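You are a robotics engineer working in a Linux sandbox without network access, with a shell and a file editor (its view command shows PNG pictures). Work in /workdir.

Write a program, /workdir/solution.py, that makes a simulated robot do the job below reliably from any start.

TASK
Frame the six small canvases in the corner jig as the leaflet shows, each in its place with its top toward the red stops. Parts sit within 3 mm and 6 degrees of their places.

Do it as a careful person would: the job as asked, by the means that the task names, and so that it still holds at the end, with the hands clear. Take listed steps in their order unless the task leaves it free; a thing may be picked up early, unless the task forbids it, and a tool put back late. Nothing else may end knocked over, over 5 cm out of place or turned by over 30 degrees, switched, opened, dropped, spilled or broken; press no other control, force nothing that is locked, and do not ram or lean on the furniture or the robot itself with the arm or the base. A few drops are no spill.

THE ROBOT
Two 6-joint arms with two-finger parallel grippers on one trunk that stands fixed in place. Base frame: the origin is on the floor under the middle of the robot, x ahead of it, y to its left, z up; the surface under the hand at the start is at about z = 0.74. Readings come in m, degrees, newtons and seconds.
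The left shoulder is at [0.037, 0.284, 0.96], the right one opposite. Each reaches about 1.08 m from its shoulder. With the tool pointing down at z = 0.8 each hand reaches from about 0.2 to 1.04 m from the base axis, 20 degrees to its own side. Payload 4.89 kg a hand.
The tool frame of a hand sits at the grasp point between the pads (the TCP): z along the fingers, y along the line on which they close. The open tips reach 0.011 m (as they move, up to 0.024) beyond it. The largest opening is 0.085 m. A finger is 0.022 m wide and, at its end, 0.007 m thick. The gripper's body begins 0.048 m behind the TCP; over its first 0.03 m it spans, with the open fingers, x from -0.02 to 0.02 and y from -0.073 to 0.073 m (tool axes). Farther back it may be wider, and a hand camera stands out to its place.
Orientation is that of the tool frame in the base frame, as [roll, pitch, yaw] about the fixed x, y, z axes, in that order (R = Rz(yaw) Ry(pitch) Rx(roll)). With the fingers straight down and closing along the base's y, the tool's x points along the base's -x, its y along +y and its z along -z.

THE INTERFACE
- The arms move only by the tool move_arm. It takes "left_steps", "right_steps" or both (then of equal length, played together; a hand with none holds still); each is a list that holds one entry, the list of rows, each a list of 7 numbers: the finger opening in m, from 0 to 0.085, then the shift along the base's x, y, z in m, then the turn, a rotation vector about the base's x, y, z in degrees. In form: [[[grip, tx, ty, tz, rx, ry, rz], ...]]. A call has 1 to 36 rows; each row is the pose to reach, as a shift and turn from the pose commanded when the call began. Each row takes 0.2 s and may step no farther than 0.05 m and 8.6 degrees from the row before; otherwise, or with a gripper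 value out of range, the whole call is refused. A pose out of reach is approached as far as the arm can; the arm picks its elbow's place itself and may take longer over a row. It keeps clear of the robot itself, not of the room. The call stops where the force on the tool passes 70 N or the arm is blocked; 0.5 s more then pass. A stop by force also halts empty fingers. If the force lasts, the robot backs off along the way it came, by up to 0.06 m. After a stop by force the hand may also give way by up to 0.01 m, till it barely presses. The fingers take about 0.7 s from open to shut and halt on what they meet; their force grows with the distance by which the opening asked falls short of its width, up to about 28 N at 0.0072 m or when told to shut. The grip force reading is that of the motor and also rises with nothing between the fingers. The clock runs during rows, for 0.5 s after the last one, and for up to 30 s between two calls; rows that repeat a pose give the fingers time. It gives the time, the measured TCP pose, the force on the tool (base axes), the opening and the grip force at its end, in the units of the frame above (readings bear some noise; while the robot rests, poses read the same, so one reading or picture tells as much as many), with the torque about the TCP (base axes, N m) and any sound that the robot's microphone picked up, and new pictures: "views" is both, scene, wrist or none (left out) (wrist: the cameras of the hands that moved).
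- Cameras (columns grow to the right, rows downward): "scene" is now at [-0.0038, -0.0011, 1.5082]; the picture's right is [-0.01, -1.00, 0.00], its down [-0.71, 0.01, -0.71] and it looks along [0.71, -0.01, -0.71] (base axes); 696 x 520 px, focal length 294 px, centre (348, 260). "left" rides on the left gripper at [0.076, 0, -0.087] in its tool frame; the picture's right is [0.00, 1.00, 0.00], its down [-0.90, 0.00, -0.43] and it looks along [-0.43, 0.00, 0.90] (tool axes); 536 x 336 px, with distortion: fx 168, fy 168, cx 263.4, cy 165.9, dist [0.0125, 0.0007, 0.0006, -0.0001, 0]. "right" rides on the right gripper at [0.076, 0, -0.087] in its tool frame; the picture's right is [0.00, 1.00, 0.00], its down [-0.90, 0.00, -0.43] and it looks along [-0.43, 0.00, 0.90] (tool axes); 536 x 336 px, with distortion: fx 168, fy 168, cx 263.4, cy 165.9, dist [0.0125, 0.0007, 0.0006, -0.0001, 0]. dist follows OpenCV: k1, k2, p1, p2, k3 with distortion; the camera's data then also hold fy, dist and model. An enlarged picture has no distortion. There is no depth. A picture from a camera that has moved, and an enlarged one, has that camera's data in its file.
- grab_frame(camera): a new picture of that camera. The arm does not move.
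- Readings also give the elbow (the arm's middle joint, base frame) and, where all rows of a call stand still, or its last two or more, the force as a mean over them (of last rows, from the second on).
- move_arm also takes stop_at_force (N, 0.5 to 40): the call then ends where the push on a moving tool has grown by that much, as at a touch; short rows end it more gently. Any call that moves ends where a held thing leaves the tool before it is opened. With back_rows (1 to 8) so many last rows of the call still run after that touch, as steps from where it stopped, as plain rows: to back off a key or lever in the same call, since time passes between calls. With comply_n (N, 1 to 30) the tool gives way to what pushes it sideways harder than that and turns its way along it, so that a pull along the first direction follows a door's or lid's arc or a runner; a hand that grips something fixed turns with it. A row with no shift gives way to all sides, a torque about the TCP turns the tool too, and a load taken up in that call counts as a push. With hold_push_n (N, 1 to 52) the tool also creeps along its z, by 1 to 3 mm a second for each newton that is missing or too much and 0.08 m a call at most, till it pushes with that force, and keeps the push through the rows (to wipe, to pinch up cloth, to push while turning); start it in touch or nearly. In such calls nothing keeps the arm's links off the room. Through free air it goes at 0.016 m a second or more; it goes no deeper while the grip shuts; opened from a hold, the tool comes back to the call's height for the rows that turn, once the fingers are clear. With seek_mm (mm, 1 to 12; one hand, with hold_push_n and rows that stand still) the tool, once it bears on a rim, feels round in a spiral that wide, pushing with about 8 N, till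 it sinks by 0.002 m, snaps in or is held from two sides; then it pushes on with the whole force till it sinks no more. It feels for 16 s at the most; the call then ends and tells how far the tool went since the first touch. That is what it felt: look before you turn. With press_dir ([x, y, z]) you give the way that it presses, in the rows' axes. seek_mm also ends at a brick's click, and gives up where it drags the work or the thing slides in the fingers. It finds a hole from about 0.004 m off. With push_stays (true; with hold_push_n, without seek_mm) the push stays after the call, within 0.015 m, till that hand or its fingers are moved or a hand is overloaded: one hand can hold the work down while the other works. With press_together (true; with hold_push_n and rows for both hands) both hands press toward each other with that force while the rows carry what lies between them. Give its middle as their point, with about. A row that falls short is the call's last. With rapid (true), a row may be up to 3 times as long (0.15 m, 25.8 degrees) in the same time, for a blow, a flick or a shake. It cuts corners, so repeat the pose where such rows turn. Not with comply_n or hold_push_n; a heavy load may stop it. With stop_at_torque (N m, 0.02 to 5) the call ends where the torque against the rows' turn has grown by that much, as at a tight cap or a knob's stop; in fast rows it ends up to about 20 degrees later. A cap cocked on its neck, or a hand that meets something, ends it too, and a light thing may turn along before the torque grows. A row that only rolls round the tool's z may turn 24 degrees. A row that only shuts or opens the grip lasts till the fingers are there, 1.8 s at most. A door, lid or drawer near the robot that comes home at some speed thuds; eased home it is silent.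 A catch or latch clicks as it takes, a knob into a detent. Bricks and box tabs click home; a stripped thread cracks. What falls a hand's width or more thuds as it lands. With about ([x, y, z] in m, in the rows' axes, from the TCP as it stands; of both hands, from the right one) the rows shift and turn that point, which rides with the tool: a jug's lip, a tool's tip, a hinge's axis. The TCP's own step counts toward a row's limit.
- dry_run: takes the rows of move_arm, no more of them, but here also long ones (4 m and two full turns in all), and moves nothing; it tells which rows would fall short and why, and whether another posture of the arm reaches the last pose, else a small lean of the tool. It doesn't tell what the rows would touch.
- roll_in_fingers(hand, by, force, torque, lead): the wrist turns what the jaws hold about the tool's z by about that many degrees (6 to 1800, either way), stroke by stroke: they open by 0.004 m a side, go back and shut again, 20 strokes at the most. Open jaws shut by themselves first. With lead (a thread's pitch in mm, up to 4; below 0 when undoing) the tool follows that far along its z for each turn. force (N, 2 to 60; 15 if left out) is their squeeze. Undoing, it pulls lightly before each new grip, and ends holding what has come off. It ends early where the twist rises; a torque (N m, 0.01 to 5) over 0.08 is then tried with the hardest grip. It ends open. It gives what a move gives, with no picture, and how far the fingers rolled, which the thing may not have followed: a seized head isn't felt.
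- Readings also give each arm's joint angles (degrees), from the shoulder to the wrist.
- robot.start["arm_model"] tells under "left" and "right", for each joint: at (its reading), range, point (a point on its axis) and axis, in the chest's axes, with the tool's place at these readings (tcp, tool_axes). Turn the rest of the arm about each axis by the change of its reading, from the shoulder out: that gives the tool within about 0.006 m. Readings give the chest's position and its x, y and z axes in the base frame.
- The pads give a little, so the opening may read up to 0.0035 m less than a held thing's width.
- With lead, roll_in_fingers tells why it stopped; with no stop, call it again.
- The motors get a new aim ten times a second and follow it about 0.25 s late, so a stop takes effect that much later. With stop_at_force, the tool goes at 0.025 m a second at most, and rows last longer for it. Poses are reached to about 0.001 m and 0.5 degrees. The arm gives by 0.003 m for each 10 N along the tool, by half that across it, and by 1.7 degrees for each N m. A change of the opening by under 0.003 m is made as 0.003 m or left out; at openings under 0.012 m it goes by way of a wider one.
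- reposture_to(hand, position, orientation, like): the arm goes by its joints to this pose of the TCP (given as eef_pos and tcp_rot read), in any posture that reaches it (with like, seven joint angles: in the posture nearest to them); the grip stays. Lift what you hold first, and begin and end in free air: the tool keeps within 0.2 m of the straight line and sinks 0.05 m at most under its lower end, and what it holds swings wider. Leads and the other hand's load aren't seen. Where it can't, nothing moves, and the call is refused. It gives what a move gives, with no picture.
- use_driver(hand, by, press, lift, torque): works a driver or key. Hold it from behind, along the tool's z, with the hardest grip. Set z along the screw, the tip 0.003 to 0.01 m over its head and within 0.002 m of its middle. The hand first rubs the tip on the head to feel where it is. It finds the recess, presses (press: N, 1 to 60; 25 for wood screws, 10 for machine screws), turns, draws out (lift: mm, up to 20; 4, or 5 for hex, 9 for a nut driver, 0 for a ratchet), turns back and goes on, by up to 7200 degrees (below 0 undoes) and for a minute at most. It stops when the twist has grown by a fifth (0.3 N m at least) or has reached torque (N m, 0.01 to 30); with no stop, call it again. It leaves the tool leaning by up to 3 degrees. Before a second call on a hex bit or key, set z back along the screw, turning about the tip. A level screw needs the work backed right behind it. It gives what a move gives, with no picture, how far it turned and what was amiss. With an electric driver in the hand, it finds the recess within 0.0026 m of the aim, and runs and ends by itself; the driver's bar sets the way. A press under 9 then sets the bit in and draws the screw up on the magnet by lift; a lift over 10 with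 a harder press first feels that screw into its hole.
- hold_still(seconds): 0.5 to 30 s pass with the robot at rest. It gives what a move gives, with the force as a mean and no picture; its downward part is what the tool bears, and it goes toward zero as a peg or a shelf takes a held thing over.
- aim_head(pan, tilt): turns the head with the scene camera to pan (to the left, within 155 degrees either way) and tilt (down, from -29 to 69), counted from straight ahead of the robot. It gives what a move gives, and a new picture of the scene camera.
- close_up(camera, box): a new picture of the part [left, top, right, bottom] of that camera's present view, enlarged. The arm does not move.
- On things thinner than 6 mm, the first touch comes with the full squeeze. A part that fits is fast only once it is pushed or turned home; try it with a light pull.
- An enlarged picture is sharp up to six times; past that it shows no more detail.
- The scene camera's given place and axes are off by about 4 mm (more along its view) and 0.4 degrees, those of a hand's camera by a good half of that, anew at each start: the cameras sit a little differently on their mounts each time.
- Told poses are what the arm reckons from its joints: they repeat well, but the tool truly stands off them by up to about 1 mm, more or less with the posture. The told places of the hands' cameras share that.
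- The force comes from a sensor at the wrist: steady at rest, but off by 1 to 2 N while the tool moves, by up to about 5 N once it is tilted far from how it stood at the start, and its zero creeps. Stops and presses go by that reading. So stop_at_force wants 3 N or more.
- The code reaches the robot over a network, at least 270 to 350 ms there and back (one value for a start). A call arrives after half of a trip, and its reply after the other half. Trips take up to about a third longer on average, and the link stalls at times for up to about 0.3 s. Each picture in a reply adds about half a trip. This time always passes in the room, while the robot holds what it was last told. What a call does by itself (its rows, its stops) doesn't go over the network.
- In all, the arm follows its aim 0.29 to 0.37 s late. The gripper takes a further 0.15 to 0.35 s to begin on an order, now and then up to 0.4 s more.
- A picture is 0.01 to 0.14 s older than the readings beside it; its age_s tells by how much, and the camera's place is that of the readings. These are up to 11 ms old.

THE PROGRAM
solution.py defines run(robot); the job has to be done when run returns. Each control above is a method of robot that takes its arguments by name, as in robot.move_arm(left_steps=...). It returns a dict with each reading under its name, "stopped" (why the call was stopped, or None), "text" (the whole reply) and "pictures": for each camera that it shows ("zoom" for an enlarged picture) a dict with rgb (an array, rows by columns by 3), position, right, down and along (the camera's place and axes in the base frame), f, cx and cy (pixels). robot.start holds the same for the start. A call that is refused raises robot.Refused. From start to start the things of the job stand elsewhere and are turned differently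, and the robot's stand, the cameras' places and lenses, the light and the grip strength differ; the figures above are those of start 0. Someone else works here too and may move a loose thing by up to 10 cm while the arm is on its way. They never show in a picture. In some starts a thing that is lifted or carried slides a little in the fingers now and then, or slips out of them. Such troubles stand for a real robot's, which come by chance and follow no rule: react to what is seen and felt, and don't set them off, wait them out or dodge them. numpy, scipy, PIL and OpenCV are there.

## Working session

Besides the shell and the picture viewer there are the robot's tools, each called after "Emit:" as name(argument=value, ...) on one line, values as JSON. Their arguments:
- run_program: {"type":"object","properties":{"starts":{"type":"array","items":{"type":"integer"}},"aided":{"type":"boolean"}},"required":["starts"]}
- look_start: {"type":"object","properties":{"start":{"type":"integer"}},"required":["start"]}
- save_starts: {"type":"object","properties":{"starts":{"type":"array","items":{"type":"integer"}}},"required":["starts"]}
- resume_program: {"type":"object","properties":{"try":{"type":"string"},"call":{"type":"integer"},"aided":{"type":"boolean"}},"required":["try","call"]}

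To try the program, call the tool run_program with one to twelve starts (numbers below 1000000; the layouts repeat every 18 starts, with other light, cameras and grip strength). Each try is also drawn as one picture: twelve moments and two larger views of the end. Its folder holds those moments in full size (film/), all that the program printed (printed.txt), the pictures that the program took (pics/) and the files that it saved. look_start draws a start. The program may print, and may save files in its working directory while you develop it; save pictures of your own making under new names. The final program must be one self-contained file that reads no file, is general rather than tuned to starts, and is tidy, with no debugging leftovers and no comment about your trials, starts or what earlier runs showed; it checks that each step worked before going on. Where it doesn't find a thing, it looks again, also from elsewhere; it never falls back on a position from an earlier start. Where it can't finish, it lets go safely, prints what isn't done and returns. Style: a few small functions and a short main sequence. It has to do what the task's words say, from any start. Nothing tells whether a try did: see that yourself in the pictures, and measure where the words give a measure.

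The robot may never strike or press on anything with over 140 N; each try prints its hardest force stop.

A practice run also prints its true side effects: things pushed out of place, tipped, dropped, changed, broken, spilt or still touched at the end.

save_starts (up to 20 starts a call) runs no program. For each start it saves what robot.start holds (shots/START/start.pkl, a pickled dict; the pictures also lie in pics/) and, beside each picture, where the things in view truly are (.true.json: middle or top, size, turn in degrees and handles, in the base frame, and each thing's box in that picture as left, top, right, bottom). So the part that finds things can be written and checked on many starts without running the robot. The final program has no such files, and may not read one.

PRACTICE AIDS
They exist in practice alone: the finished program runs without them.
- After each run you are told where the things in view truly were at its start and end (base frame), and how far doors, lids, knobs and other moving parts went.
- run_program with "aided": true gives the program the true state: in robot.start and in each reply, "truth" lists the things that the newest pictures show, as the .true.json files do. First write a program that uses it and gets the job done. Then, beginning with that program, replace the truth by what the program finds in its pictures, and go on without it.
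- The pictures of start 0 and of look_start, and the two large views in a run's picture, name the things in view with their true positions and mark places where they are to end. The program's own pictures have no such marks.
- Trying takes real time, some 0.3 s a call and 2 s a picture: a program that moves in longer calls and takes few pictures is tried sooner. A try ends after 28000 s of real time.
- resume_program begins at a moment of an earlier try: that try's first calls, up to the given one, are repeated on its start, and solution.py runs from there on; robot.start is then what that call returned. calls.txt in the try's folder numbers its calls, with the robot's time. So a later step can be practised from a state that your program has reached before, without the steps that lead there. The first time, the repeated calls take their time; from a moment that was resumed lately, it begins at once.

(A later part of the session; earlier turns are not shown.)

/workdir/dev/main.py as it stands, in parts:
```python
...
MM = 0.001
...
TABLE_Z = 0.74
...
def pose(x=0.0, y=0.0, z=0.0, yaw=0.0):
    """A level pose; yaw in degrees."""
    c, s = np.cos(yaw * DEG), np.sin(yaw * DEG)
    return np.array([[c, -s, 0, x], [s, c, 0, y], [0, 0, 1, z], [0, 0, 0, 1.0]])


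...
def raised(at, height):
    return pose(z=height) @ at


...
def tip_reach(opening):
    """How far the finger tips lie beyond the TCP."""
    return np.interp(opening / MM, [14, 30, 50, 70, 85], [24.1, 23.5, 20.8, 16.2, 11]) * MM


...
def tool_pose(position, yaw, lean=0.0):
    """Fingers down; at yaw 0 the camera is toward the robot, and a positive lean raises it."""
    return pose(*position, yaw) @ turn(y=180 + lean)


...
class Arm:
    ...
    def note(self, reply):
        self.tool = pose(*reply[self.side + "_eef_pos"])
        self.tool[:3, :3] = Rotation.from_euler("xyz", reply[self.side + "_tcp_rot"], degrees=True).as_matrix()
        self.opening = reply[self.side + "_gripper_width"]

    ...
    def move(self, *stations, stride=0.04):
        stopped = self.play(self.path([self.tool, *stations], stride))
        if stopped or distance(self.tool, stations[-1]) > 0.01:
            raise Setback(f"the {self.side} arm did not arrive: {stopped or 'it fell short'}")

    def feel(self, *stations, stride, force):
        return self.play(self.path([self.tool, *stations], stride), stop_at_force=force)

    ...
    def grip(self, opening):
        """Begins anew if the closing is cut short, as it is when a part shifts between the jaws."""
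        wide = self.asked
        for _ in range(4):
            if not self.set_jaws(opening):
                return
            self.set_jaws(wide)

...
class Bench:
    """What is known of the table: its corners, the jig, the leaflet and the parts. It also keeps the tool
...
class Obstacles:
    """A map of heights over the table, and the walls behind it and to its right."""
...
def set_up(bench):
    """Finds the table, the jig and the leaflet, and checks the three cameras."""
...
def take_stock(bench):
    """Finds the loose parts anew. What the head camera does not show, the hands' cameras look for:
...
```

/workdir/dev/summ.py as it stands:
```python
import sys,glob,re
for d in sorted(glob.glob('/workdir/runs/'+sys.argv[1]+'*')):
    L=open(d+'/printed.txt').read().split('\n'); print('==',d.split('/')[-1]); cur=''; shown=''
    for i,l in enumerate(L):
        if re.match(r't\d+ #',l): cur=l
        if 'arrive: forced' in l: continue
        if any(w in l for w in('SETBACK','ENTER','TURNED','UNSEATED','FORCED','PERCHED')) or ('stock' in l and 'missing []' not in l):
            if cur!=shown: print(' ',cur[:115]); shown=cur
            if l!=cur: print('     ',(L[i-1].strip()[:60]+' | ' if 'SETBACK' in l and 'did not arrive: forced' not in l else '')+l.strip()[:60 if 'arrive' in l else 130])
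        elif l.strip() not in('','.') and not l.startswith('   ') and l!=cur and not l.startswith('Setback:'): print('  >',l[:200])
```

View /tmp/g.png

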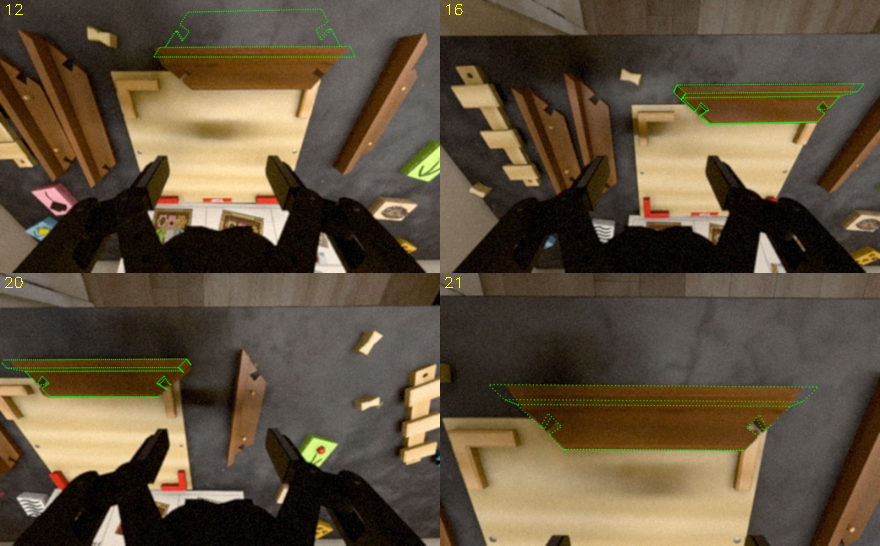

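```bash
cd /workdir/dev; for s in 27 21 31; do python3 summ.py 027_start$s | cut -c1-175 | head -48; done
```

```text
== 027_start27
  t37 #21 long bar left from [0.699, 0.09] w 10 lean 0 skew 0 cant 0 to [-0.079, 0.0]  
      FORCED at [-0.088, 0.049, 0.078]
      stock 15 missing ['long bar'] 0.13
      ENTER long bar in  perched truth [0.75, -0.054, 0.766] off [ 0. -1. -0.] yaw -45.0/135 tilt 4/3
  t113 #49 long bar left from [0.749, -0.055] w 10 lean 0 skew 0 cant 0 to [-0.06, 0.195] STAGE PERCHED
  t305 #151 bow tie key left from [0.6, 0.361] w 13.6 lean 0 skew 0 cant 0 to [-0.071, -0.087]  
      FORCED at [-0.126, 0.245, 0.071]
  t522 #266 bow tie key right from [0.725, -0.328] w 13.6 lean 0 skew 0 cant 0 to [-0.071, 0.087]  
      FORCED at [-0.057, -0.057, 0.071]
      stock 9 missing ['bow tie key'] 0.13
  t1024 #452 bow tie key right from [0.75, -0.287] w 13.6 lean 0 skew 0 cant 0 to [0.071, -0.087]  
      fit124 sight 0.27 [-0.9 -0.6 -0.3|0.0 0.0 1.1] f808 | SETBACK the bow tie key is not where it was seen
      stock 8 missing ['bow tie key', 'bow tie key'] 0.13
      ENTER bow tie key in  perched truth [0.75, -0.288, 0.747] off [ 1.  1. -1.] yaw -95.0/85 tilt 90/89
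  t1506 #636 bow tie key left from [0.758, -0.288] w 24 lean 45 skew 0 cant 0 to [-0.001, -0.185] STAGE PERCHED
      FORCED at [-0.027, -0.18, 0.061]
      stock 9 missing ['bow tie key'] 0.13
  t1976 #817 bow tie key right from [0.737, -0.277] w 13.6 lean 0 skew 0 cant 0 to [-0.071, 0.087]  
      fit243 sight 0.15 [4.1 -1.1 -0.2|0.0 0.0 -8.4] f819 | SETBACK the bow tie key is not where it was seen
      stock 8 missing ['bow tie key', 'bow tie key'] 0.13
      ENTER bow tie key in  perched truth [0.745, -0.282, 0.752] off [ 1. -0. -4.] yaw -113.0/-163 tilt 90/90
      fit299 STRAY bow tie key 0.20 at [1.114, 0.502, 0.746] aroun | SETBACK no bow tie key was found within reach
      stock 8 missing ['bow tie key', 'bow tie key'] 0.13
      ENTER bow tie key in  perched truth [0.745, -0.282, 0.752] off [ 1. -1. -2.] yaw -113.0/-44 tilt 90/92
      fit359 STRAY bow tie key 0.21 at [1.129, 0.673, 0.742] aroun | SETBACK no bow tie key was found within reach
      stock 9 missing ['bow tie key'] 0.14
      ENTER bow tie key in  perched truth [0.745, -0.282, 0.752] off [ 1.  1. -3.] yaw -113.0/71 tilt 90/86
  t2991 #1190 bow tie key right from [0.742, -0.288] w 13.6 lean -45 skew 0 cant 0 to [-0.021, -0.185] STAGE PERCHED
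  t2998 #1193 bow tie key right from [0.923, -0.308] w 24 lean -21 skew -10 cant 0 to [0.039, -0.185] STAGE 
      fit366 sight 0.19 [0.9 -10.2 0.1|0.0 0.0 -8.6] f753 | SETBACK the bow tie key is not where it was seen
  > Not in the frame: bow tie key, bow tie key, batten, batten, dandelion canvas, zebra canvas, ladybird canvas, leopard canvas, ginkgo canvas, knot canvas
  > VERDICT [('bow tie key', [0.745, -0.282, 0.752], -113.0), ('bow tie key', [0.836, -0.018, 0.756], -46.0), ('batten', [0.71, 0.245, 0.748], -2.0), ('batten', [0.71, 0.245, 
  > JIG [0.7653, -0.1042, 0.7486] 0.18 t 3017.0 cpu 855
== 027_start21
  t36 #21 long bar right from [0.717, -0.274] w 10 lean 0 skew 0 cant 0 to [0.079, 0.0]  
      FORCED at [0.096, 0.0, 0.08]
      stock 15 missing ['long bar'] 0.09
      ENTER long bar in  perched truth [0.8, -0.156, 0.761] off [1. 1. 0.] yaw 60.0/-119 tilt 0/0
  t114 #49 long bar right from [0.801, -0.155] w 10 lean 0 skew 0 cant 0 to [-0.042, -0.183] STAGE PERCHED
  t242 #127 short bar right from [0.698, 0.163] w 10 lean 0 skew 0 cant 0 to [0.0, 0.095]  
      FORCED at [-0.028, 0.172, 0.076]
  t347 #177 bow tie key left from [0.597, 0.235] w 13.6 lean 0 skew 0 cant 0 to [-0.071, -0.087]  
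      FORCED at [-0.132, 0.183, 0.071]
  t405 #209 bow tie key left from [0.599, 0.229] w 13.6 lean 0 skew 0 cant 0 to [-0.071, -0.087]  
      FORCED at [-0.14, 0.218, 0.07]
      stock 11 missing ['bow tie key'] 0.08
  t1003 #439 bow tie key left from [0.995, 0.188] w 13.6 lean 12 skew -10 cant 0 to [0.1, 0.196] STAGE 
      FORCED at [0.15, 0.235, 0.082]
  t1058 #466 bow tie key left from [0.637, 0.569] w 13.6 lean 0 skew 0 cant 0 to [0.071, 0.087]  
      fit125 sight 0.10 [8.4 -5.1 -0.0|0.0 0.0 -16.0] f858 | SETBACK the bow tie key is not where it was seen
      stock 10 missing ['bow tie key'] 0.08
  t1529 #659 bow tie key left from [0.866, 0.094] w 13.6 lean 0 skew 0 cant 0 to [-0.071, 0.087]  
      FORCED at [-0.042, 0.105, 0.075]
      stock 10 missing ['bow tie key'] 0.09
  t2092 #874 bow tie key right from [0.93, -0.522] w 24 lean -27 skew 0 cant 0 to [0.078, -0.204] STAGE 
      FORCED at [0.081, -0.2, 0.063]
      stock 8 missing ['bow tie key', 'bow tie key'] 0.08
      fit358 STRAY bow tie key 0.25 at [1.125, 0.673, 0.743] aroun | SETBACK no bow tie key was found within reach
      stock 8 missing ['bow tie key', 'bow tie key'] 0.08
      fit464 STRAY bow tie key 0.23 at [1.124, 0.343, 0.744] aroun | SETBACK no bow tie key was found within reach
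      stock 8 missing ['bow tie key', 'bow tie key'] 0.08
      fit570 STRAY bow tie key 0.23 at [1.115, 0.67, 0.745] around | SETBACK no bow tie key was found within reach
      stock 8 missing ['bow tie key', 'bow tie key'] 0.08
      fit670 STRAY bow tie key 0.21 at [1.128, 0.674, 0.742] aroun | SETBACK no bow tie key was found within reach
      stock 8 missing ['bow tie key', 'bow tie key'] 0.09
      fit779 STRAY bow tie key 0.22 at [1.119, 0.683, 0.742] aroun | SETBACK no bow tie key was found within reach
      stock 8 missing ['bow tie key', 'bow tie key'] 0.09
      fit888 STRAY bow tie key 0.23 at [1.114, 0.679, 0.746] aroun | SETBACK no bow tie key was found within reach
  > Not in the frame: bow tie key, bow tie key, batten, batten, dandelion canvas, zebra canvas, ladybird canvas, leopard canvas, ginkgo canvas, knot canvas
  > VERDICT [('bow tie key', [0.694, -0.018, 0.756], 45.0), ('bow tie key', [0.837, -0.192, 0.756], -135.0), ('batten', [0.701, -0.461, 0.748], 2.0), ('batten', [0.701, -0.461
  > JIG [0.766, -0.1036, 0.7486] 0.17 t 6689.1 cpu 2214
== 027_start31
  t37 #21 long bar left from [0.704, 0.078] w 10 lean 0 skew 0 cant 0 to [-0.079, -0.0]  
      fit7 sight 0.13 [6.3 -14.7 -0.0|0.0 0.0 5.4] f203 | SETBACK the long bar is not where it was seen
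  t104 #49 long bar right from [0.717, -0.338] w 10 lean 0 skew 0 cant 0 to [0.079, 0.0]  
      FORCED at [0.096, -0.001, 0.08]
      stock 14 missing ['long bar'] 0.13
      ENTER long bar in  perched truth [0.802, -0.198, 0.761] off [ 1. -1.  0.] yaw 66.0/-113 tilt 0/1
  t192 #84 long bar right from [0.803, -0.199] w 10 lean 0 skew 0 cant 0 to [-0.02, -0.185] STAGE PERCHED
      FORCED at [-0.003, -0.142, 0.074]
      stock 14 missing ['long bar'] 0.13
      ENTER long bar in  perched truth [0.748, -0.289, 0.763] off [ 0. -0.  0.] yaw 114.0/-66 tilt 5/4
  t277 #118 long bar right from [0.748, -0.288] w 10 lean 0 skew 0 cant 0 to [-0.02, -0.185] STAGE PERCHED
      FORCED at [-0.012, -0.154, 0.074]
      stock 14 missing ['long bar'] 0.13
      ENTER long bar in  perched truth [0.74, -0.303, 0.766] off [ 1. -1.  2.] yaw 132.0/-47 tilt 12/9
  t352 #152 long bar right from [0.739, -0.304] w 10 lean 0 skew 0 cant 0 to [-0.04, -0.185] STAGE PERCHED
  t571 #276 bow tie key right from [0.824, -0.341] w 13.6 lean 0 skew 0 cant 0 to [0.071, -0.087]  
      FORCED at [0.071, -0.088, 0.076]
  t617 #303 bow tie key right from [0.791, -0.325] w 13.6 lean 0 skew 0 cant 0 to [0.071, -0.087]  
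      FORCED at [0.071, -0.087, 0.076]
  t670 #330 bow tie key right from [0.814, -0.339] w 13.6 lean 0 skew 0 cant 0 to [0.071, -0.087]  
      fit82 put_in 0.54 [1.0 -0.3 4.3|-0.7 1.0 0.3] f870 | SETBACK the bow tie key does not sit right
      stock 10 missing ['bow tie key'] 0.13
      ENTER bow tie key in  perched truth [0.836, -0.242, 0.756] off [ 1. -1.  3.] yaw -135.0/44 tilt 0/3
  t749 #371 bow tie key right from [0.837, -0.243] w 13.6 lean -3 skew 0 cant 0 to [0.04, -0.185] STAGE PERCHED
  t1082 #524 dandelion right from [0.744, -0.461] w 50 lean 0 skew 0 cant 0 to [-0.019, -0.305] STAGE 
      #532 guard None z 0.8093 [0.4, 0.0, 0.6]  the held thing lef | SETBACK the right arm did not arrive: stopped in row 4 (righ
      stock 9 missing ['bow tie key'] 0.13
      ENTER bow tie key in seat perched truth [0.836, -0.242, 0.756] off [ 1. -1.  3.] yaw -136.0/44 tilt 0/3
  t1146 #553 bow tie key right from [0.797, -0.612] w 24 lean 36 skew 0 cant 0 to [-0.119, -0.285] STAGE 
      FORCED at [-0.12, -0.279, 0.062]
  t1202 #583 bow tie key right from [0.679, -0.495] w 24 lean 9 skew 0 cant 0 to [-0.119, -0.285] STAGE 
      fit122 sight 0.25 [1.2 1.2 0.3|0.0 0.0 0.0] f996 | SETBACK the bow tie key is not where it was seen
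      stock 8 missing ['bow tie key'] 0.13
      ENTER bow tie key in  perched truth [0.679, -0.494, 0.747] off [-4. -2. 12.] yaw -174.0/81 tilt 90/78
  t1261 #610 bow tie key right from [0.676, -0.504] w 13.6 lean -45 skew 0 cant 0 to [-0.119, -0.285] STAGE PERCHED
      jaws 0.0 asked 0.0 F 17.8 | SETBACK the bow tie key was not gripped
      stock 8 missing ['bow tie key'] 0.13
      ENTER bow tie key in  perched truth [0.679, -0.494, 0.747] off [ 1. -1.  4.] yaw -174.0/5 tilt 90/89
  t1333 #645 bow tie key right from [0.681, -0.502] w 24 lean -45 skew 0 cant 0 to [-0.099, -0.305] STAGE PERCHED
  t1342 #648 bow tie key right from [0.681, -0.501] w 24 lean -45 skew 0 cant 0 to [-0.099, -0.305] STAGE PERCHED
  t1453 #711 batten right from [0.723, -0.361] w 49.4 lean 0 skew 0 cant 0 to [0.042, 0.0]  
      FORCED at [0.042, 0.0, 0.079]
      stock 6 missing ['batten'] 0.13
      ENTER batten in  perched truth [0.782, -0.198, 0.772] off [ 0. -1. -0.] yaw 73.0/73 tilt 8/8
  t1542 #754 batten right from [0.782, -0.2] w 49.4 lean 0 skew 0 cant 0 to [-0.04, -0.205] STAGE PERCHED
      FORCED at [-0.04, -0.205, 0.061]
      UNSEATED bow tie key
```

```bash
cd /workdir/dev; python3 summ.py 027_start31 | cut -c1-175 | tail -n +49; grep -n "UNSEATED" -B8 -A30 /workdir/runs/027_start31/printed.txt | cut -c1-170 | head -70
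```

```text
      stock 7 missing ['bow tie key'] 0.13
      ENTER bow tie key in  perched truth [0.694, -0.242, 0.756] off [ 0. -1.  4.] yaw 136.0/136 tilt 180/3
      ENTER bow tie key in  perched truth [0.694, -0.242, 0.756] o | SETBACK no bow tie key was found within reach
      stock 7 missing ['bow tie key'] 0.13
      ENTER bow tie key in  perched truth [0.694, -0.242, 0.756] off [-0. -1.  5.] yaw 136.0/136 tilt 180/2
      ENTER bow tie key in  perched truth [0.694, -0.242, 0.756] o | SETBACK no bow tie key was found within reach
      stock 7 missing ['bow tie key'] 0.13
      ENTER bow tie key in  perched truth [0.694, -0.242, 0.756] off [ 0. -1.  4.] yaw 136.0/136 tilt 180/2
      ENTER bow tie key in  perched truth [0.694, -0.242, 0.756] o | SETBACK no bow tie key was found within reach
      stock 7 missing ['bow tie key'] 0.13
      ENTER bow tie key in  perched truth [0.694, -0.242, 0.756] off [ 0. -1.  5.] yaw 136.0/136 tilt 180/2
      ENTER bow tie key in  perched truth [0.694, -0.242, 0.756] o | SETBACK no bow tie key was found within reach
      stock 7 missing ['bow tie key'] 0.13
      ENTER bow tie key in  perched truth [0.694, -0.242, 0.756] off [ 0. -1.  5.] yaw 136.0/136 tilt 180/2
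      ENTER bow tie key in  perched truth [0.694, -0.242, 0.756] o | SETBACK no bow tie key was found within reach
      stock 8 missing [] 0.13 | SETBACK no bow tie key was found within reach
      stock 7 missing ['bow tie key'] 0.13
      fit264 STRAY bow tie key 0.21 at [1.112, 0.447, 0.746] aroun | SETBACK no bow tie key was found within reach
  > Not in the frame: bow tie key, batten, dandelion canvas, zebra canvas, ladybird canvas, leopard canvas, ginkgo canvas, knot canvas
  > VERDICT [('batten', [0.723, -0.156, 0.765], -90.0), ('dandelion canvas', [0.744, -0.46, 0.751], -90.0), ('zebra canvas', [1.007, -0.492, 0.748], 42.0), ('ladybird canvas',
  > JIG [0.7652, -0.1562, 0.7489] -0.18 t 2239.4 cpu 433
363-Setback: the right arm did not arrive: forced
364-   #768 guard 4 z 0.7873 [-0.1, 0.9, 0.9]  
365-   fit170 inspect 0.59 [-0.6 0.0 0.1|0.0 0.0 0.1] f229
366-   fit171 inspect 0.69 [0.6 -1.7 2.2|0.1 0.8 -0.1] f662
367-   fit172 inspect 0.61 [-0.4 0.4 1.9|-0.7 -0.5 -0.5] f832
368-   fit173 inspect 0.56 [0.5 0.5 2.6|-0.7 0.5 0.0] f832
369-   fit174 inspect 0.61 [0.2 1.3 0.6|0.1 -0.1 -0.3] f306
370-   fit175 inspect 0.68 [0.0 -2.0 3.4|0.2 -1.0 0.7] f654
371:   UNSEATED bow tie key
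372-   stock 7 missing ['bow tie key'] 0.13
373-   fit176 look_again 0.70 [0.3 0.9 0.6|-2.7 -1.5 0.6] f594
374-   ENTER bow tie key in  perched truth [0.694, -0.242, 0.756] off [ 0. -1.  4.] yaw 136.0/136 tilt 180/3
375-   SETBACK no bow tie key was found within reach
376-Setback: no bow tie key was found within reach
377-   fit177 inspect 0.60 [-0.6 0.4 0.1|0.0 0.0 0.1] f232
378-   fit178 inspect 0.69 [0.4 -1.5 2.1|0.3 0.5 -0.1] f647
379-   fit179 inspect 0.62 [-0.3 0.6 1.9|-0.7 -0.3 -0.5] f832
380-   fit180 inspect 0.56 [0.4 0.9 2.8|-0.7 0.4 0.2] f832
381-   fit181 inspect 0.62 [0.3 1.0 0.4|0.0 -0.1 -0.3] f307
382-   stock 7 missing ['bow tie key'] 0.13
383-   fit182 look_again 0.69 [-0.0 0.3 0.3|0.8 0.4 -0.2] f594
384-   ENTER bow tie key in  perched truth [0.694, -0.242, 0.756] off [-0. -1.  5.] yaw 136.0/136 tilt 180/2
385-   SETBACK no bow tie key was found within reach
386-Setback: no bow tie key was found within reach
387-   fit183 inspect 0.60 [-0.1 0.1 0.1|0.0 0.0 0.1] f230
388-   fit184 inspect 0.69 [0.7 -1.2 1.6|0.4 -0.1 -0.3] f654
389-   fit185 inspect 0.61 [-0.2 0.5 1.9|-0.8 -0.3 -0.6] f832
390-   fit186 inspect 0.57 [0.6 0.7 2.5|-0.7 0.3 0.2] f844
391-   fit187 inspect 0.61 [0.1 1.1 0.3|0.2 -0.2 -0.3] f306
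392-   stock 7 missing ['bow tie key'] 0.13
393-   fit188 look_again 0.72 [-0.1 0.0 -0.3|0.2 0.1 0.1] f594
394-   ENTER bow tie key in  perched truth [0.694, -0.242, 0.756] off [ 0. -1.  4.] yaw 136.0/136 tilt 180/2
395-   SETBACK no bow tie key was found within reach
396-Setback: no bow tie key was found within reach
397-   fit189 inspect 0.59 [-1.2 0.1 0.3|0.0 0.0 0.1] f230
398-   fit190 inspect 0.69 [1.4 -1.8 1.6|0.4 0.0 -0.3] f662
399-   fit191 inspect 0.60 [-0.8 -0.1 1.8|-0.8 -0.5 -0.5] f820
400-   fit192 inspect 0.55 [1.1 0.2 2.5|-0.8 0.2 0.1] f832
401-   fit193 inspect 0.60 [0.1 1.9 0.3|0.1 -0.2 -0.3] f304
```

```bash
cd /workdir/dev; for r in 022 023 024; do python3 summ.py $r | cut -c1-175 | grep -B1 -A3 "left the tool\|held thing\|in the fingers" | head -60; done
```

```text
  t199 #106 bow tie key left from [0.822, 0.148] w 13.6 lean 0 skew 0 to [-0.071, -0.087]  
      #116 guard None z 0.8214 [0.1, 0.8, 0.0]  the held thing lef | SETBACK the left arm did not arrive: stopped in row 7 (left 
  t627 #343 dandelion right from [0.946, -0.511] w 70 lean -24 skew 0 to [0.077, -0.205] STAGE 
      jaws 62.4 asked 66.7 F 13.9 | SETBACK the canvas was not gripped
  > All six canvases are framed.
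--
  t248 #133 bow tie key left from [0.586, 0.153] w 13.6 lean 0 skew 0 to [-0.071, -0.087]  
      #142 guard None z 0.8198 [-0.5, -0.3, 0.0]  the held thing l | SETBACK the left arm did not arrive: stopped in row 4 (left 
  t511 #278 batten right from [0.674, -0.369] w 49.4 lean 0 skew 0 to [0.042, 0.0]  
      #286 guard None z 0.8110 [0.0, 1.1, -0.4]  the held thing le | SETBACK the right arm did not arrive: stopped in row 4 (righ
  t600 #327 dandelion right from [0.889, -0.33] w 50 lean 0 skew 0 to [0.042, 0.066]  
      #335 guard None z 0.8090 [0.0, 0.6, -0.8]  the held thing le | SETBACK the right arm did not arrive: stopped in row 4 (righ
  > All six canvases are framed.
  > VERDICT OK worst 1.5
  > JIG [0.715, -0.1037, 0.7497] 0.19 t 990.1 cpu 51
--
  t36 #21 long bar left from [0.699, 0.089] w 10 lean 0 skew 0 to [-0.079, 0.0]  
      #30 guard None z 0.8249 [0.2, 0.0, 0.2]  the held thing left | SETBACK the left arm did not arrive: stopped in row 8 (left 
      stock 15 missing ['long bar'] [('zeb', -0.0), ('dan', 0.29), ('gin', 0.72), ('leo', 0.62), ('lad', 0.62), ('kno', 0.15)]
      ENTER long bar in  perched truth [0.698, 0.017, 0.773] off [-0. -0. -1.] yaw -32.0/147 tilt 8/8
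  t115 #48 long bar right from [0.698, 0.019] w 10 lean 0 skew 0 to [-0.06, 0.194] STAGE PERCHED
  t691 #359 zebra right from [0.825, -0.412] w 50 lean 0 skew 0 to [0.042, -0.0]  
      #367 guard None z 0.7806 [-1.0, -0.6, -0.8]  the held thing  | SETBACK the right arm did not arrive: stopped in row 2 (righ
  > All six canvases are framed.
  > VERDICT OK worst 1.0
  > JIG [0.7649, -0.1053, 0.7486] -0.02 t 1062.5 cpu 62
  t35 #21 long bar left from [0.66, 0.09] w 10 lean 0 skew 0 to [-0.079, 0.0]  
      #29 guard None z 0.8214 [0.0, 0.3, -0.2]  the held thing lef | SETBACK the left arm did not arrive: stopped in row 4 (left 
  t413 #219 bow tie key right from [0.856, -0.465] w 24 lean 12 skew 0 to [0.081, -0.184] STAGE 
      #229 guard None z 0.8128 [0.1, -0.3, -0.6]  the held thing l | SETBACK the right arm did not arrive: stopped in row 7 (righ
  t556 #297 batten right from [0.629, -0.482] w 29.4 lean -21 skew 0 to [-0.058, -0.264] STAGE 
      #306 guard None z 0.8194 [1.0, 0.9, -1.6]  the held thing le | SETBACK the right arm did not arrive: stopped in row 4 (righ
  t881 #482 leopard left from [0.896, 0.259] w 50 lean 0 skew 0 to [-0.042, 0.066]  
      #491 guard None z 0.8262 [-0.1, 0.9, 0.4]  the held thing le | SETBACK the left arm did not arrive: stopped in row 15 (left
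  > All six canvases are framed.
  > VERDICT OK worst 1.0
  > JIG [0.7159, -0.105, 0.749] -0.1 t 1057.2 cpu 71
--
  t629 #346 dandelion right from [0.83, -0.33] w 50 lean 0 skew 0 to [0.042, 0.066]  
      #354 guard None z 0.7731 [0.0, 0.7, -0.3]  the held thing le | SETBACK the right arm did not arrive: stopped in row 1 (righ
  > All six canvases are framed.
  > VERDICT OK worst 2.9
  > JIG [0.7662, -0.1047, 0.7494] -0.46 t 987.4 cpu 48
```

```bash
cd /workdir/runs; ls 027_start21/pics | head -5; ls 027_start21/pics | wc -l; grep -n "t405 #209" -A22 027_start21/printed.txt | cut -c1-190; sed -n 208,228p 027_start21/calls.txt | cut -c1-200; grep -n "t305 #151" -A22 027_start27/printed.txt | cut -c1-190;  grep -n "t522 #266" -A22 027_start27/printed.txt | cut -c1-190
```

```text
000_left.json
000_left.png
000_right.json
000_right.png
000_scene.json
1768
102:t405 #209 bow tie key left from [0.599, 0.229] w 13.6 lean 0 skew 0 cant 0 to [-0.071, -0.087]  
103-   fit52 sight 0.64 [-0.4 -1.0 -0.1|0.0 0.0 -0.3] f844
104-   #214 guard 6 z 0.7718 [0.3, -0.3, 0.1]  
105-   jaws 13.3 asked 0.0 F 21.0
106-   FORCED at [-0.14, 0.218, 0.07]
107-   SETBACK the left arm did not arrive: forced
108-Setback: the left arm did not arrive: forced
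109-   #222 guard 4 z 0.7693 [0.1, -0.5, 0.1]  
110-   fit53 inspect 0.82 [0.4 -0.1 -0.3|0.0 0.0 0.0] f228
111-   fit54 inspect 0.75 [0.5 0.2 0.4|1.0 0.3 0.1] f372
112-   fit55 inspect 0.71 [0.1 0.3 -0.1|0.6 0.5 0.2] f263
113-   fit56 inspect 0.81 [-0.4 1.0 -0.0|-0.1 -0.1 0.0] f245
114-   fit57 inspect 0.79 [-0.1 -0.8 0.3|0.8 -0.2 0.1] f263
115-   stock 11 missing ['bow tie key'] 0.08
116-   fit58 look_again 0.06 [-3.6 -0.9 -0.6|-2.1 -2.5 -8.1] f621
117-   fit59 look_again 0.05 [0.0 0.7 0.2|0.0 0.0 -1.3] f621
118-   fit60 STRAY bow tie key 0.41 at [0.557, 0.23, 0.747] around [0.63, 0.11] truth [0.995, 0.187, 0.747] off [-431.   43.   -1.] yaw -13.0/89 tilt 0/100
119-   fit61 look_again 0.18 [-6.1 -1.0 -4.2|-2.1 -2.1 -2.3] f809
120-   fit62 STRAY bow tie key 0.33 at [0.558, 0.146, 0.752] around [0.63, 0.09] truth [0.995, 0.187, 0.747] off [-430.  -41.    3.] yaw -13.0/178 tilt 0/100
121-   fit63 STRAY bow tie key 0.32 at [0.558, 0.278, 0.752] around [0.63, 0.24] truth [0.995, 0.187, 0.747] off [-430.   91.    4.] yaw -13.0/173 tilt 0/99
122-   fit64 STRAY bow tie key 0.37 at [0.862, 0.217, 0.764] around [0.78, 0.09] truth [0.995, 0.187, 0.747] off [-132.   31.   25.] yaw -13.0/9 tilt 0/9
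123-   fit65 look_again 0.26 [2.0 10.4 1.7|23.8 17.3 2.2] f673
124-   fit66 STRAY bow tie key 0.37 at [0.56, -0.196, 0.755] around [0.63, -0.06] truth [0.863, -0.306, 0.747] off [-311.  111.   10.] yaw -116.0/-170 tilt 0/75
208 406.2 s close_up
209 406.7 s close_up
210 414.9 s move_arm
211 416.2 s hold_still
212 416.6 s close_up
213 418.0 s move_arm
214 420.2 s move_arm
215 421.3 s move_arm
216 423.1 s move_arm
217 424.9 s move_arm
218 427.2 s move_arm
219 429.0 s move_arm
220 430.9 s move_arm
221 432.1 s move_arm
222 434.6 s move_arm
223 436.4 s move_arm
224 438.2 s move_arm
225 442.2 s move_arm
226 446.4 s move_arm
227 447.7 s hold_still
228 448.1 s close_up
75:t305 #151 bow tie key left from [0.6, 0.361] w 13.6 lean 0 skew 0 cant 0 to [-0.071, -0.087]  
76-   fit41 sight 0.66 [-2.2 -0.9 0.3|0.0 0.0 -0.7] f832
77-   #157 guard 6 z 0.7721 [-1.3, 0.2, 0.1]  
78-   jaws 13.2 asked 0.0 F 43.1
79-   FORCED at [-0.126, 0.245, 0.071]
80-   SETBACK the left arm did not arrive: forced
81-Setback: the left arm did not arrive: forced
82-   #165 guard 4 z 0.7695 [-0.3, 1.1, -0.3]  
83-   fit42 inspect 0.87 [0.5 -0.5 -0.7|0.0 0.0 -0.0] f221
84-   fit43 inspect 0.72 [0.6 0.1 0.5|0.9 0.5 0.3] f365
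85-   fit44 inspect 0.74 [0.7 0.1 0.2|0.6 0.4 0.3] f261
86-   fit45 inspect 0.81 [-0.1 -0.8 0.4|0.5 0.0 0.2] f261
87-   fit46 inspect 0.81 [-0.3 0.8 0.1|-0.2 0.5 0.2] f237
88-   stock 12 missing [] 0.13
89-t365 #183 bow tie key left from [0.852, 0.345] w 13.6 lean 0 skew 0 cant 0 to [0.071, 0.087]  
90-   fit47 sight 0.65 [-1.2 -2.1 0.1|0.0 0.0 1.3] f832
91-   #188 guard 6 z 0.7715 [-1.0, 1.3, 0.4]  
92-   jaws 13.2 asked 0.0 F 43.2
93-   fit48 measure_hold 0.67 [-0.5 0.5 -1.0|0.1 -1.2 -0.3] f426
94-   fit49 measure_hold 0.66 [-0.9 0.2 -1.6|-0.9 -1.1 0.4] f426
95-   fit50 measure_seat 0.64 [0.8 0.4 -0.0|-0.0 0.0 -0.2] f426
96-   fit51 measure_seat 0.63 [0.3 -0.9 0.2|-0.0 0.0 -0.0] f426
97-   fit52 measure_hold 0.69 [-0.2 -0.0 -0.2|-0.0 0.4 0.0] f707
129:t522 #266 bow tie key right from [0.725, -0.328] w 13.6 lean 0 skew 0 cant 0 to [-0.071, 0.087]  
130-   fit67 sight 0.73 [-1.0 -0.2 -0.1|0.0 0.0 0.1] f819
131-   #271 guard 6 z 0.7710 [0.5, 0.3, 1.3]  
132-   jaws 13.2 asked 0.0 F 43.1
133-   FORCED at [-0.057, -0.057, 0.071]
134-   SETBACK the right arm did not arrive: forced
135-Setback: the right arm did not arrive: forced
136-   #279 guard 4 z 0.7687 [0.4, 0.4, 1.2]  
137-   fit68 inspect 0.86 [0.4 -0.1 -0.7|0.0 0.0 -0.1] f216
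138-   fit69 inspect 0.74 [-0.2 0.6 1.5|-0.2 -0.3 -0.7] f820
139-   stock 9 missing ['bow tie key'] 0.13
140-   fit70 look_again 0.03 [1.4 -1.0 0.1|1.3 2.6 0.9] f601
141-   fit71 look_again 0.04 [2.2 -1.0 -0.1|0.0 0.0 -0.4] f601
142-   fit72 STRAY bow tie key 0.37 at [0.789, -0.168, 0.752] around [0.71, -0.16] truth [0.694, -0.192, 0.756] off [102.  25.  -1.] yaw 134.0/0 tilt 0/62
143-   fit73 look_again 0.18 [1.1 -5.5 0.6|11.5 -4.2 -15.1] f674
144-   fit74 STRAY bow tie key 0.34 at [0.855, -0.303, 0.768] around [0.78, -0.21] truth [0.75, -0.288, 0.747] off [109.  -9.  21.] yaw -95.0/-27 tilt 90/90
145-   fit75 STRAY bow tie key 0.39 at [0.558, -0.318, 0.753] around [0.63, -0.21] truth [0.694, -0.192, 0.756] off [-143. -123.   -3.] yaw 134.0/-114 tilt 0/88
146-   fit76 look_again 0.17 [0.8 -1.6 5.8|-20.3 0.9 -1.5] f666
147-   fit77 STRAY bow tie key 0.57 at [0.865, 0.055, 0.778] around [0.78, -0.06] truth [0.836, -0.018, 0.756] off [22. 76. 19.] yaw -46.0/29 tilt 0/112
148-   fit78 look_again 0.31 [-1.1 -5.6 -1.0|6.2 6.4 -7.0] f766
149-   fit79 STRAY bow tie key 0.30 at [0.656, -0.102, 0.773] around [0.63, -0.06] truth [0.694, -0.192, 0.756] off [-31.  90.  19.] yaw 134.0/90 tilt 0/71
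150-   fit80 STRAY bow tie key 0.56 at [0.865, -0.482, 0.757] around [0.78, -0.36] truth [0.75, -0.288, 0.747] off [ 114. -194.   17.] yaw -95.0/18 tilt 90/2
151-   fit81 look_again 0.38 [0.6 -0.7 1.5|5.3 -7.8 6.6] f570
```

```bash
cd /workdir; cat > solution.py <<'E'
def run(robot):
    for k in range(2):
        seen={}
        for r in (robot.grab_frame(camera='left'),robot.grab_frame(camera='right'),robot.grab_frame(camera='scene')):
            for t in r['truth']:
                if 'key' in t['name']: seen[(t['name'],tuple(t['centre']))]=(t.get('yaw'),t.get('tilt'))
        print(seen)
        r=robot.hold_still(seconds=2); print(r['left_eef_pos'],r['left_gripper_width'])
E
sed -n 150,170p runs/027_start27/calls.txt | tr '\n' ';'
```

```text
150 305.9 s hold_still;151 306.3 s close_up;152 312.4 s move_arm;153 316.6 s move_arm;154 317.9 s hold_still;155 318.4 s close_up;156 319.9 s move_arm;157 322.1 s move_arm;158 323.3 s move_arm;159 325.4 s move_arm;160 327.2 s move_arm;161 329.6 s move_arm;162 331.6 s move_arm;163 334.2 s move_arm;164 335.4 s move_arm;165 338.0 s move_arm;166 339.7 s move_arm;167 341.5 s move_arm;168 345.5 s move_arm;169 350.5 s move_arm;170 351.9 s hold_still;
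```

Emit:
resume_program(try="027_start21", call=218, aided=true)

```text
start 21: the program ran to its end; ended at 436 s after 8 calls; force stops 0; side effects: sm key4 on the floor; picture: runs/028_start21/film.png
truly, at the start (base frame, m): long frame bar middle [0.73, 0.084, 0.752], turned 5.0 degrees; short frame bar middle [0.699, 0.162, 0.752], turned 4.0 degrees; long frame bar middle [0.716, -0.275, 0.752], turned 6.0 degrees; short frame bar middle [0.674, -0.375, 0.752], turned -3.0 degrees; bow tie key middle [0.863, -0.306, 0.747], turned -116.0 degrees; bow tie key middle [0.929, -0.526, 0.747], turned -17.0 degrees; bow tie key middle [0.995, 0.187, 0.747], turned -13.0 degrees; bow tie key middle [0.597, 0.234, 0.747], turned 22.0 degrees; mounting batten middle [0.695, 0.325, 0.748], turned 83.0 degrees; mounting batten middle [0.701, -0.461, 0.748], turned 2.0 degrees; dandelion canvas middle [0.739, -0.54, 0.751], turned -98.0 degrees; zebra canvas middle [0.888, -0.388, 0.748], turned 3.0 degrees; ladybird canvas middle [1.038, 0.264, 0.751], turned -145.0 degrees; leopard canvas middle [0.898, 0.21, 0.748], turned 27.0 degrees; ginkgo canvas middle [1.045, -0.442, 0.748], turned 146.0 degrees; knot canvas middle [0.804, 0.377, 0.75], turned 154.0 degrees
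truly, at the end (base frame, m): long frame bar middle [0.844, -0.105, 0.761], turned 90.0 degrees; short frame bar middle [0.765, -0.011, 0.761], turned -180.0 degrees; long frame bar middle [0.686, -0.105, 0.761], turned -90.0 degrees; short frame bar middle [0.765, -0.2, 0.761], turned 0.0 degrees; bow tie key middle [0.863, -0.306, 0.747], turned -116.0 degrees; mounting batten middle [0.695, 0.325, 0.748], turned 83.0 degrees; mounting batten middle [0.701, -0.461, 0.748], turned 2.0 degrees; dandelion canvas middle [0.739, -0.54, 0.751], turned -98.0 degrees; zebra canvas middle [0.888, -0.388, 0.748], turned 3.0 degrees; ladybird canvas middle [1.038, 0.264, 0.751], turned -145.0 degrees; leopard canvas middle [0.898, 0.21, 0.748], turned 27.0 degrees; ginkgo canvas middle [1.045, -0.442, 0.748], turned 146.0 degrees; knot canvas middle [0.804, 0.377, 0.75], turned 154.0 degrees; framing leaflet middle [1.011, -0.105, 0.873], turned -93.0 degrees
{('bow tie key', (0.863, -0.306, 0.747)): (-116.0, 0), ('bow tie key', (0.929, -0.526, 0.747)): (-17.0, 0), ('bow tie key', (1.036, 0.746, 0.007)): (-122.0, 90)}
[0.6251, 0.1134, 0.8187] 0.0226
{('bow tie key', (0.863, -0.306, 0.747)): (-116.0, 0)}
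[0.6251, 0.1134, 0.8188] 0.0226
```

```bash
cd /workdir/dev; cat build.sh; for r in 022 023; do for d in /workdir/runs/${r}*; do grep -A40 "held thing left" $d/printed.txt | grep -E "^t[0-9]|ENTER" | head -0; done; done
python3 - <<'E'
import glob,re
for d in sorted(glob.glob('/workdir/runs/02[234]*')):
    L=open(d+'/printed.txt').read().split('\n'); cur=''
    for i,l in enumerate(L):
        if re.match(r't\d+ #',l): cur=l
        if l.startswith('Setback') and 'held thing' in l:
            name=cur.split(' ',2)[2].split(' left')[0].split(' right')[0]
            nx=[m for m in L[i:] if re.match(r't\d+ #',m) and name in m][:3]
            print(d[-11:],cur[:70],'->',[re.search(r'from (\[.*?\])',m).group(1) for m in nx])
E
cat > x_bounce.py <<'E'

def run(robot):
    import random
    bench=Bench(robot); set_up(bench); take_stock(bench); arm=bench.arms[0]
    def keys():
        T=robot.grab_frame(camera='left')['truth']+robot.grab_frame(camera='scene')['truth']
        return list({tuple(t['centre']):t for t in T if 'key' in t['name']}.values())
    spot=np.array([0.72,0.26])
    obst=Obstacles(bench); room=cv2.distanceTransform(np.uint8(obst.heights<TABLE_Z+MM),cv2.DIST_L2,5)
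    best=max(((room[tuple(np.int32((np.array([x,y])-obst.origin)/MM))],x,y) for x in np.arange(.66,.9,.01) for y in np.arange(.1,.33,.01)))
    spot=np.array(best[1:]); print('spot',best)
    for n in range(28):
        K=[k for k in keys() if .58<k['centre'][0]<.92 and 0.06<k['centre'][1]<.45 and k['centre'][2]>.7]
        if not K: print('none'); break
        k=min(K,key=lambda k:np.linalg.norm(np.array(k['centre'][:2])-spot)); others=[tuple(t['centre']) for t in keys() if t is not k and t['centre']!=k['centre']]
        yaw=(k['yaw']+90)%180-90
        g=tool_pose((*k['centre'][:2],TABLE_Z+.007+tip_reach(.014)),yaw)
        try:
            arm.asked=.034; arm.move(raised(arm.tool,max(0,.84-arm.tool[2,3])),raised(g,.06)); arm.feel(g,stride=.008,force=6); arm.grip(0)
            h=[.012,.022,.034,.048][n%4]; a=random.uniform(0,6.28); d=np.array([np.cos(a),np.sin(a),0])
            at=lambda s,z:tool_pose(np.r_[spot,g[2,3]+z]+d*s,yaw)
            arm.move(raised(g,.05),at(-.0,.05),at(-.03,h))
            rows=[[0 if i<1 else .026,*(d*.01*(i+1)),0,0,0] for i in range(6)]
            arm.note(robot.move_arm(left_steps=[np.array(rows).tolist()])); arm.asked=.03; arm.move(raised(arm.tool,.05)); arm.move(pose(-.15,.1,.1)@arm.tool)
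        except Setback as e: print(e)
        N=[t for t in keys() if tuple(t['centre']) not in others]
        print(n,'h',h,'tilt0',k.get('tilt'),[(round(float(np.linalg.norm(np.array(t['centre'][:2])-spot))*1000),t.get('tilt')) for t in N])
E
./build.sh x_bounce.py
```

```text
#!/bin/bash
cd /workdir/dev
cat p1_shapes.py p2_vision.py p2b_motifs.py p3_arm.py p4_plan.py p5_task.py > main.py
if [ -n "$1" ]; then cat main.py "$@" > ../solution.py; else cp main.py ../solution.py; fi
python3 -m py_compile ../solution.py && wc -l main.py
/023_start0 t199 #106 bow tie key left from [0.822, 0.148] w 13.6 lean 0 skew 0 to -> ['[0.785, 0.057]', '[0.616, -0.208]', '[0.879, 0.12]']
023_start10 t248 #133 bow tie key left from [0.586, 0.153] w 13.6 lean 0 skew 0 to -> ['[0.585, 0.124]', '[0.78, 0.224]', '[0.577, -0.196]']
023_start10 t511 #278 batten right from [0.674, -0.369] w 49.4 lean 0 skew 0 to [0 -> ['[0.675, -0.363]']
023_start10 t600 #327 dandelion right from [0.889, -0.33] w 50 lean 0 skew 0 to [0 -> ['[0.889, -0.333]']
/023_start9 t36 #21 long bar left from [0.699, 0.089] w 10 lean 0 skew 0 to [-0.07 -> ['[0.698, 0.019]', '[0.706, 0.089]', '[0.693, -0.304]']
/023_start9 t691 #359 zebra right from [0.825, -0.412] w 50 lean 0 skew 0 to [0.04 -> ['[0.825, -0.411]']
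024_start11 t35 #21 long bar left from [0.66, 0.09] w 10 lean 0 skew 0 to [-0.079, -> ['[0.659, 0.11]', '[0.659, -0.307]']
024_start11 t413 #219 bow tie key right from [0.856, -0.465] w 24 lean 12 skew 0 t -> ['[0.767, -0.272]']
024_start11 t556 #297 batten right from [0.629, -0.482] w 29.4 lean -21 skew 0 to  -> ['[0.63, -0.475]', '[0.657, -0.349]']
024_start11 t881 #482 leopard left from [0.896, 0.259] w 50 lean 0 skew 0 to [-0.0 -> ['[0.778, 0.097]']
024_start16 t629 #346 dandelion right from [0.83, -0.33] w 50 lean 0 skew 0 to [0. -> ['[0.83, -0.333]']
1387 main.py
```

Emit:
run_program(starts=[3,9], aided=true)

```text
start 3: the program ran to its end; ended at 576 s after 385 calls; force stops 0; side effects: none; picture: runs/029_start3/film.png
truly, at the start (base frame, m): long frame bar middle [0.73, 0.084, 0.752], turned 5.0 degrees; short frame bar middle [0.699, 0.162, 0.752], turned 4.0 degrees; long frame bar middle [0.716, -0.275, 0.752], turned 6.0 degrees; short frame bar middle [0.674, -0.375, 0.752], turned -3.0 degrees; bow tie key middle [0.863, -0.306, 0.747], turned -116.0 degrees; bow tie key middle [0.995, 0.187, 0.747], turned -13.0 degrees; bow tie key middle [0.597, 0.234, 0.747], turned 22.0 degrees; mounting batten middle [0.695, 0.325, 0.748], turned 83.0 degrees; mounting batten middle [0.701, -0.461, 0.748], turned 2.0 degrees; dandelion canvas middle [0.739, -0.54, 0.751], turned -98.0 degrees; zebra canvas middle [0.888, -0.388, 0.748], turned 3.0 degrees; ladybird canvas middle [1.038, 0.264, 0.751], turned -145.0 degrees; leopard canvas middle [0.898, 0.21, 0.748], turned 27.0 degrees; ginkgo canvas middle [1.045, -0.442, 0.748], turned 146.0 degrees; knot canvas middle [0.804, 0.377, 0.75], turned 154.0 degrees; teal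 t-shirt middle [0.722, 0.624, 0.766], its own corners (two of the hem, then the upper outer ends) [[0.74, 0.616, 0.741], [0.706, 0.675, 0.741], [0.684, 0.711, 0.745], [0.788, 0.551, 0.741]], the middle of its top edge [0.722, 0.739, 0.741], 24% lying open
truly, at the end (base frame, m): long frame bar middle [0.73, 0.084, 0.752], turned 5.0 degrees; short frame bar middle [0.699, 0.162, 0.752], turned 4.0 degrees; long frame bar middle [0.716, -0.275, 0.752], turned 6.0 degrees; short frame bar middle [0.674, -0.375, 0.752], turned -3.0 degrees; bow tie key middle [0.863, -0.306, 0.747], turned -116.0 degrees; bow tie key middle [0.929, -0.526, 0.747], turned -17.0 degrees; bow tie key middle [0.995, 0.187, 0.747], turned -13.0 degrees; bow tie key middle [0.785, 0.273, 0.752], turned -133.0 degrees; mounting batten middle [0.695, 0.325, 0.748], turned 83.0 degrees; mounting batten middle [0.701, -0.461, 0.748], turned 2.0 degrees; dandelion canvas middle [0.739, -0.54, 0.751], turned -98.0 degrees; zebra canvas middle [0.888, -0.388, 0.748], turned 3.0 degrees; ladybird canvas middle [1.038, 0.264, 0.751], turned -145.0 degrees; leopard canvas middle [0.898, 0.209, 0.748], turned 28.0 degrees; ginkgo canvas middle [1.045, -0.442, 0.748], turned 146.0 degrees; knot canvas middle [0.804, 0.377, 0.75], turned 154.0 degrees
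spot (np.float32(74.0), np.float64(0.7900000000000001), np.float64(0.2599999999999999))
0 h 0.012 tilt0 0 [(218, 0), (15, 90)]
1 h 0.022 tilt0 90 [(13, 90)]
2 h 0.034 tilt0 90 [(11, 90)]
3 h 0.048 tilt0 90 [(13, 90)]
4 h 0.012 tilt0 90 [(18, 90)]
5 h 0.022 tilt0 90 [(218, 0), (18, 90)]
6 h 0.034 tilt0 90 [(12, 0)]
7 h 0.048 tilt0 0 [(62, 90)]
8 h 0.012 tilt0 90 [(15, 90)]
9 h 0.022 tilt0 90 [(22, 180)]
10 h 0.034 tilt0 180 [(218, 0), (57, 90)]
11 h 0.048 tilt0 90 [(18, 90)]
12 h 0.012 tilt0 90 [(15, 90)]
13 h 0.022 tilt0 90 [(13, 90)]
14 h 0.034 tilt0 90 [(10, 90)]
15 h 0.048 tilt0 90 [(11, 90)]
16 h 0.012 tilt0 90 [(16, 90)]
17 h 0.022 tilt0 90 [(18, 90)]
18 h 0.034 tilt0 90 [(19, 90)]
19 h 0.048 tilt0 90 [(17, 90)]
20 h 0.012 tilt0 90 [(12, 90)]
21 h 0.022 tilt0 90 [(218, 0), (35, 34)]
22 h 0.034 tilt0 34 [(38, 0)]
23 h 0.048 tilt0 0 [(13, 90)]
24 h 0.012 tilt0 90 [(16, 90)]
25 h 0.022 tilt0 90 [(218, 0), (7, 90)]
26 h 0.034 tilt0 90 [(15, 90)]
27 h 0.048 tilt0 90 [(14, 90)]

start 9: the program ran to its end; ended at 213 s after 127 calls; force stops 0; side effects: none; picture: runs/029_start9/film.png
truly, at the start (base frame, m): long frame bar middle [0.7, 0.09, 0.752], turned -4.0 degrees; short frame bar middle [0.69, 0.161, 0.752], turned -1.0 degrees; long frame bar middle [0.693, -0.304, 0.752], turned 2.0 degrees; short frame bar middle [0.72, -0.379, 0.752], turned -2.0 degrees; bow tie key middle [0.688, -0.522, 0.747], turned 112.0 degrees; bow tie key middle [0.799, -0.546, 0.747], turned 157.0 degrees; bow tie key middle [0.854, 0.345, 0.747], turned -66.0 degrees; bow tie key middle [0.603, 0.361, 0.747], turned 174.0 degrees; mounting batten middle [0.71, 0.245, 0.748], turned -2.0 degrees; mounting batten middle [0.713, -0.463, 0.748],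 turned -2.0 degrees; dandelion canvas middle [1.046, -0.507, 0.751], turned -89.0 degrees; zebra canvas middle [0.878, -0.502, 0.748], turned -144.0 degrees; ladybird canvas middle [1.012, 0.209, 0.751], turned -86.0 degrees; leopard canvas middle [0.711, 0.353, 0.748], turned -68.0 degrees; ginkgo canvas middle [0.881, -0.318, 0.748], turned 12.0 degrees; knot canvas middle [0.874, 0.083, 0.75], turned -8.0 degrees
truly, at the end (base frame, m): long frame bar middle [0.7, 0.09, 0.752], turned -4.0 degrees; short frame bar middle [0.69, 0.161, 0.752], turned -1.0 degrees; long frame bar middle [0.693, -0.304, 0.752], turned 2.0 degrees; short frame bar middle [0.72, -0.379, 0.752], turned -2.0 degrees; bow tie key middle [0.688, -0.522, 0.747], turned 112.0 degrees; bow tie key middle [0.799, -0.546, 0.747], turned 157.0 degrees; bow tie key middle [0.937, 0.198, 0.747], turned 19.0 degrees; bow tie key middle [0.964, 0.237, 0.747], turned -117.0 degrees; mounting batten middle [0.71, 0.245, 0.748], turned -2.0 degrees; mounting batten middle [0.713, -0.463, 0.748], turned -2.0 degrees; dandelion canvas middle [1.046, -0.507, 0.751], turned -89.0 degrees; zebra canvas middle [0.878, -0.502, 0.748], turned -144.0 degrees; ladybird canvas middle [1.013, 0.209, 0.751], turned -86.0 degrees; leopard canvas middle [0.711, 0.353, 0.748], turned -68.0 degrees; ginkgo canvas middle [0.881, -0.318, 0.748], turned 12.0 degrees; knot canvas middle [0.874, 0.083, 0.75], turned -8.0 degrees
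spot (np.float32(80.90698), np.float64(0.8900000000000002), np.float64(0.19999999999999996))
0 h 0.012 tilt0 0 [(18, 0)]
1 h 0.022 tilt0 0 [(35, 90)]
2 h 0.034 tilt0 90 [(46, 90)]
3 h 0.048 tilt0 0 [(18, 90)]
4 h 0.012 tilt0 90 [(17, 90)]
5 h 0.022 tilt0 90 [(10, 90)]
6 h 0.034 tilt0 90 [(35, 180)]
7 h 0.048 tilt0 180 [(47, 90), (83, 90)]
none
```

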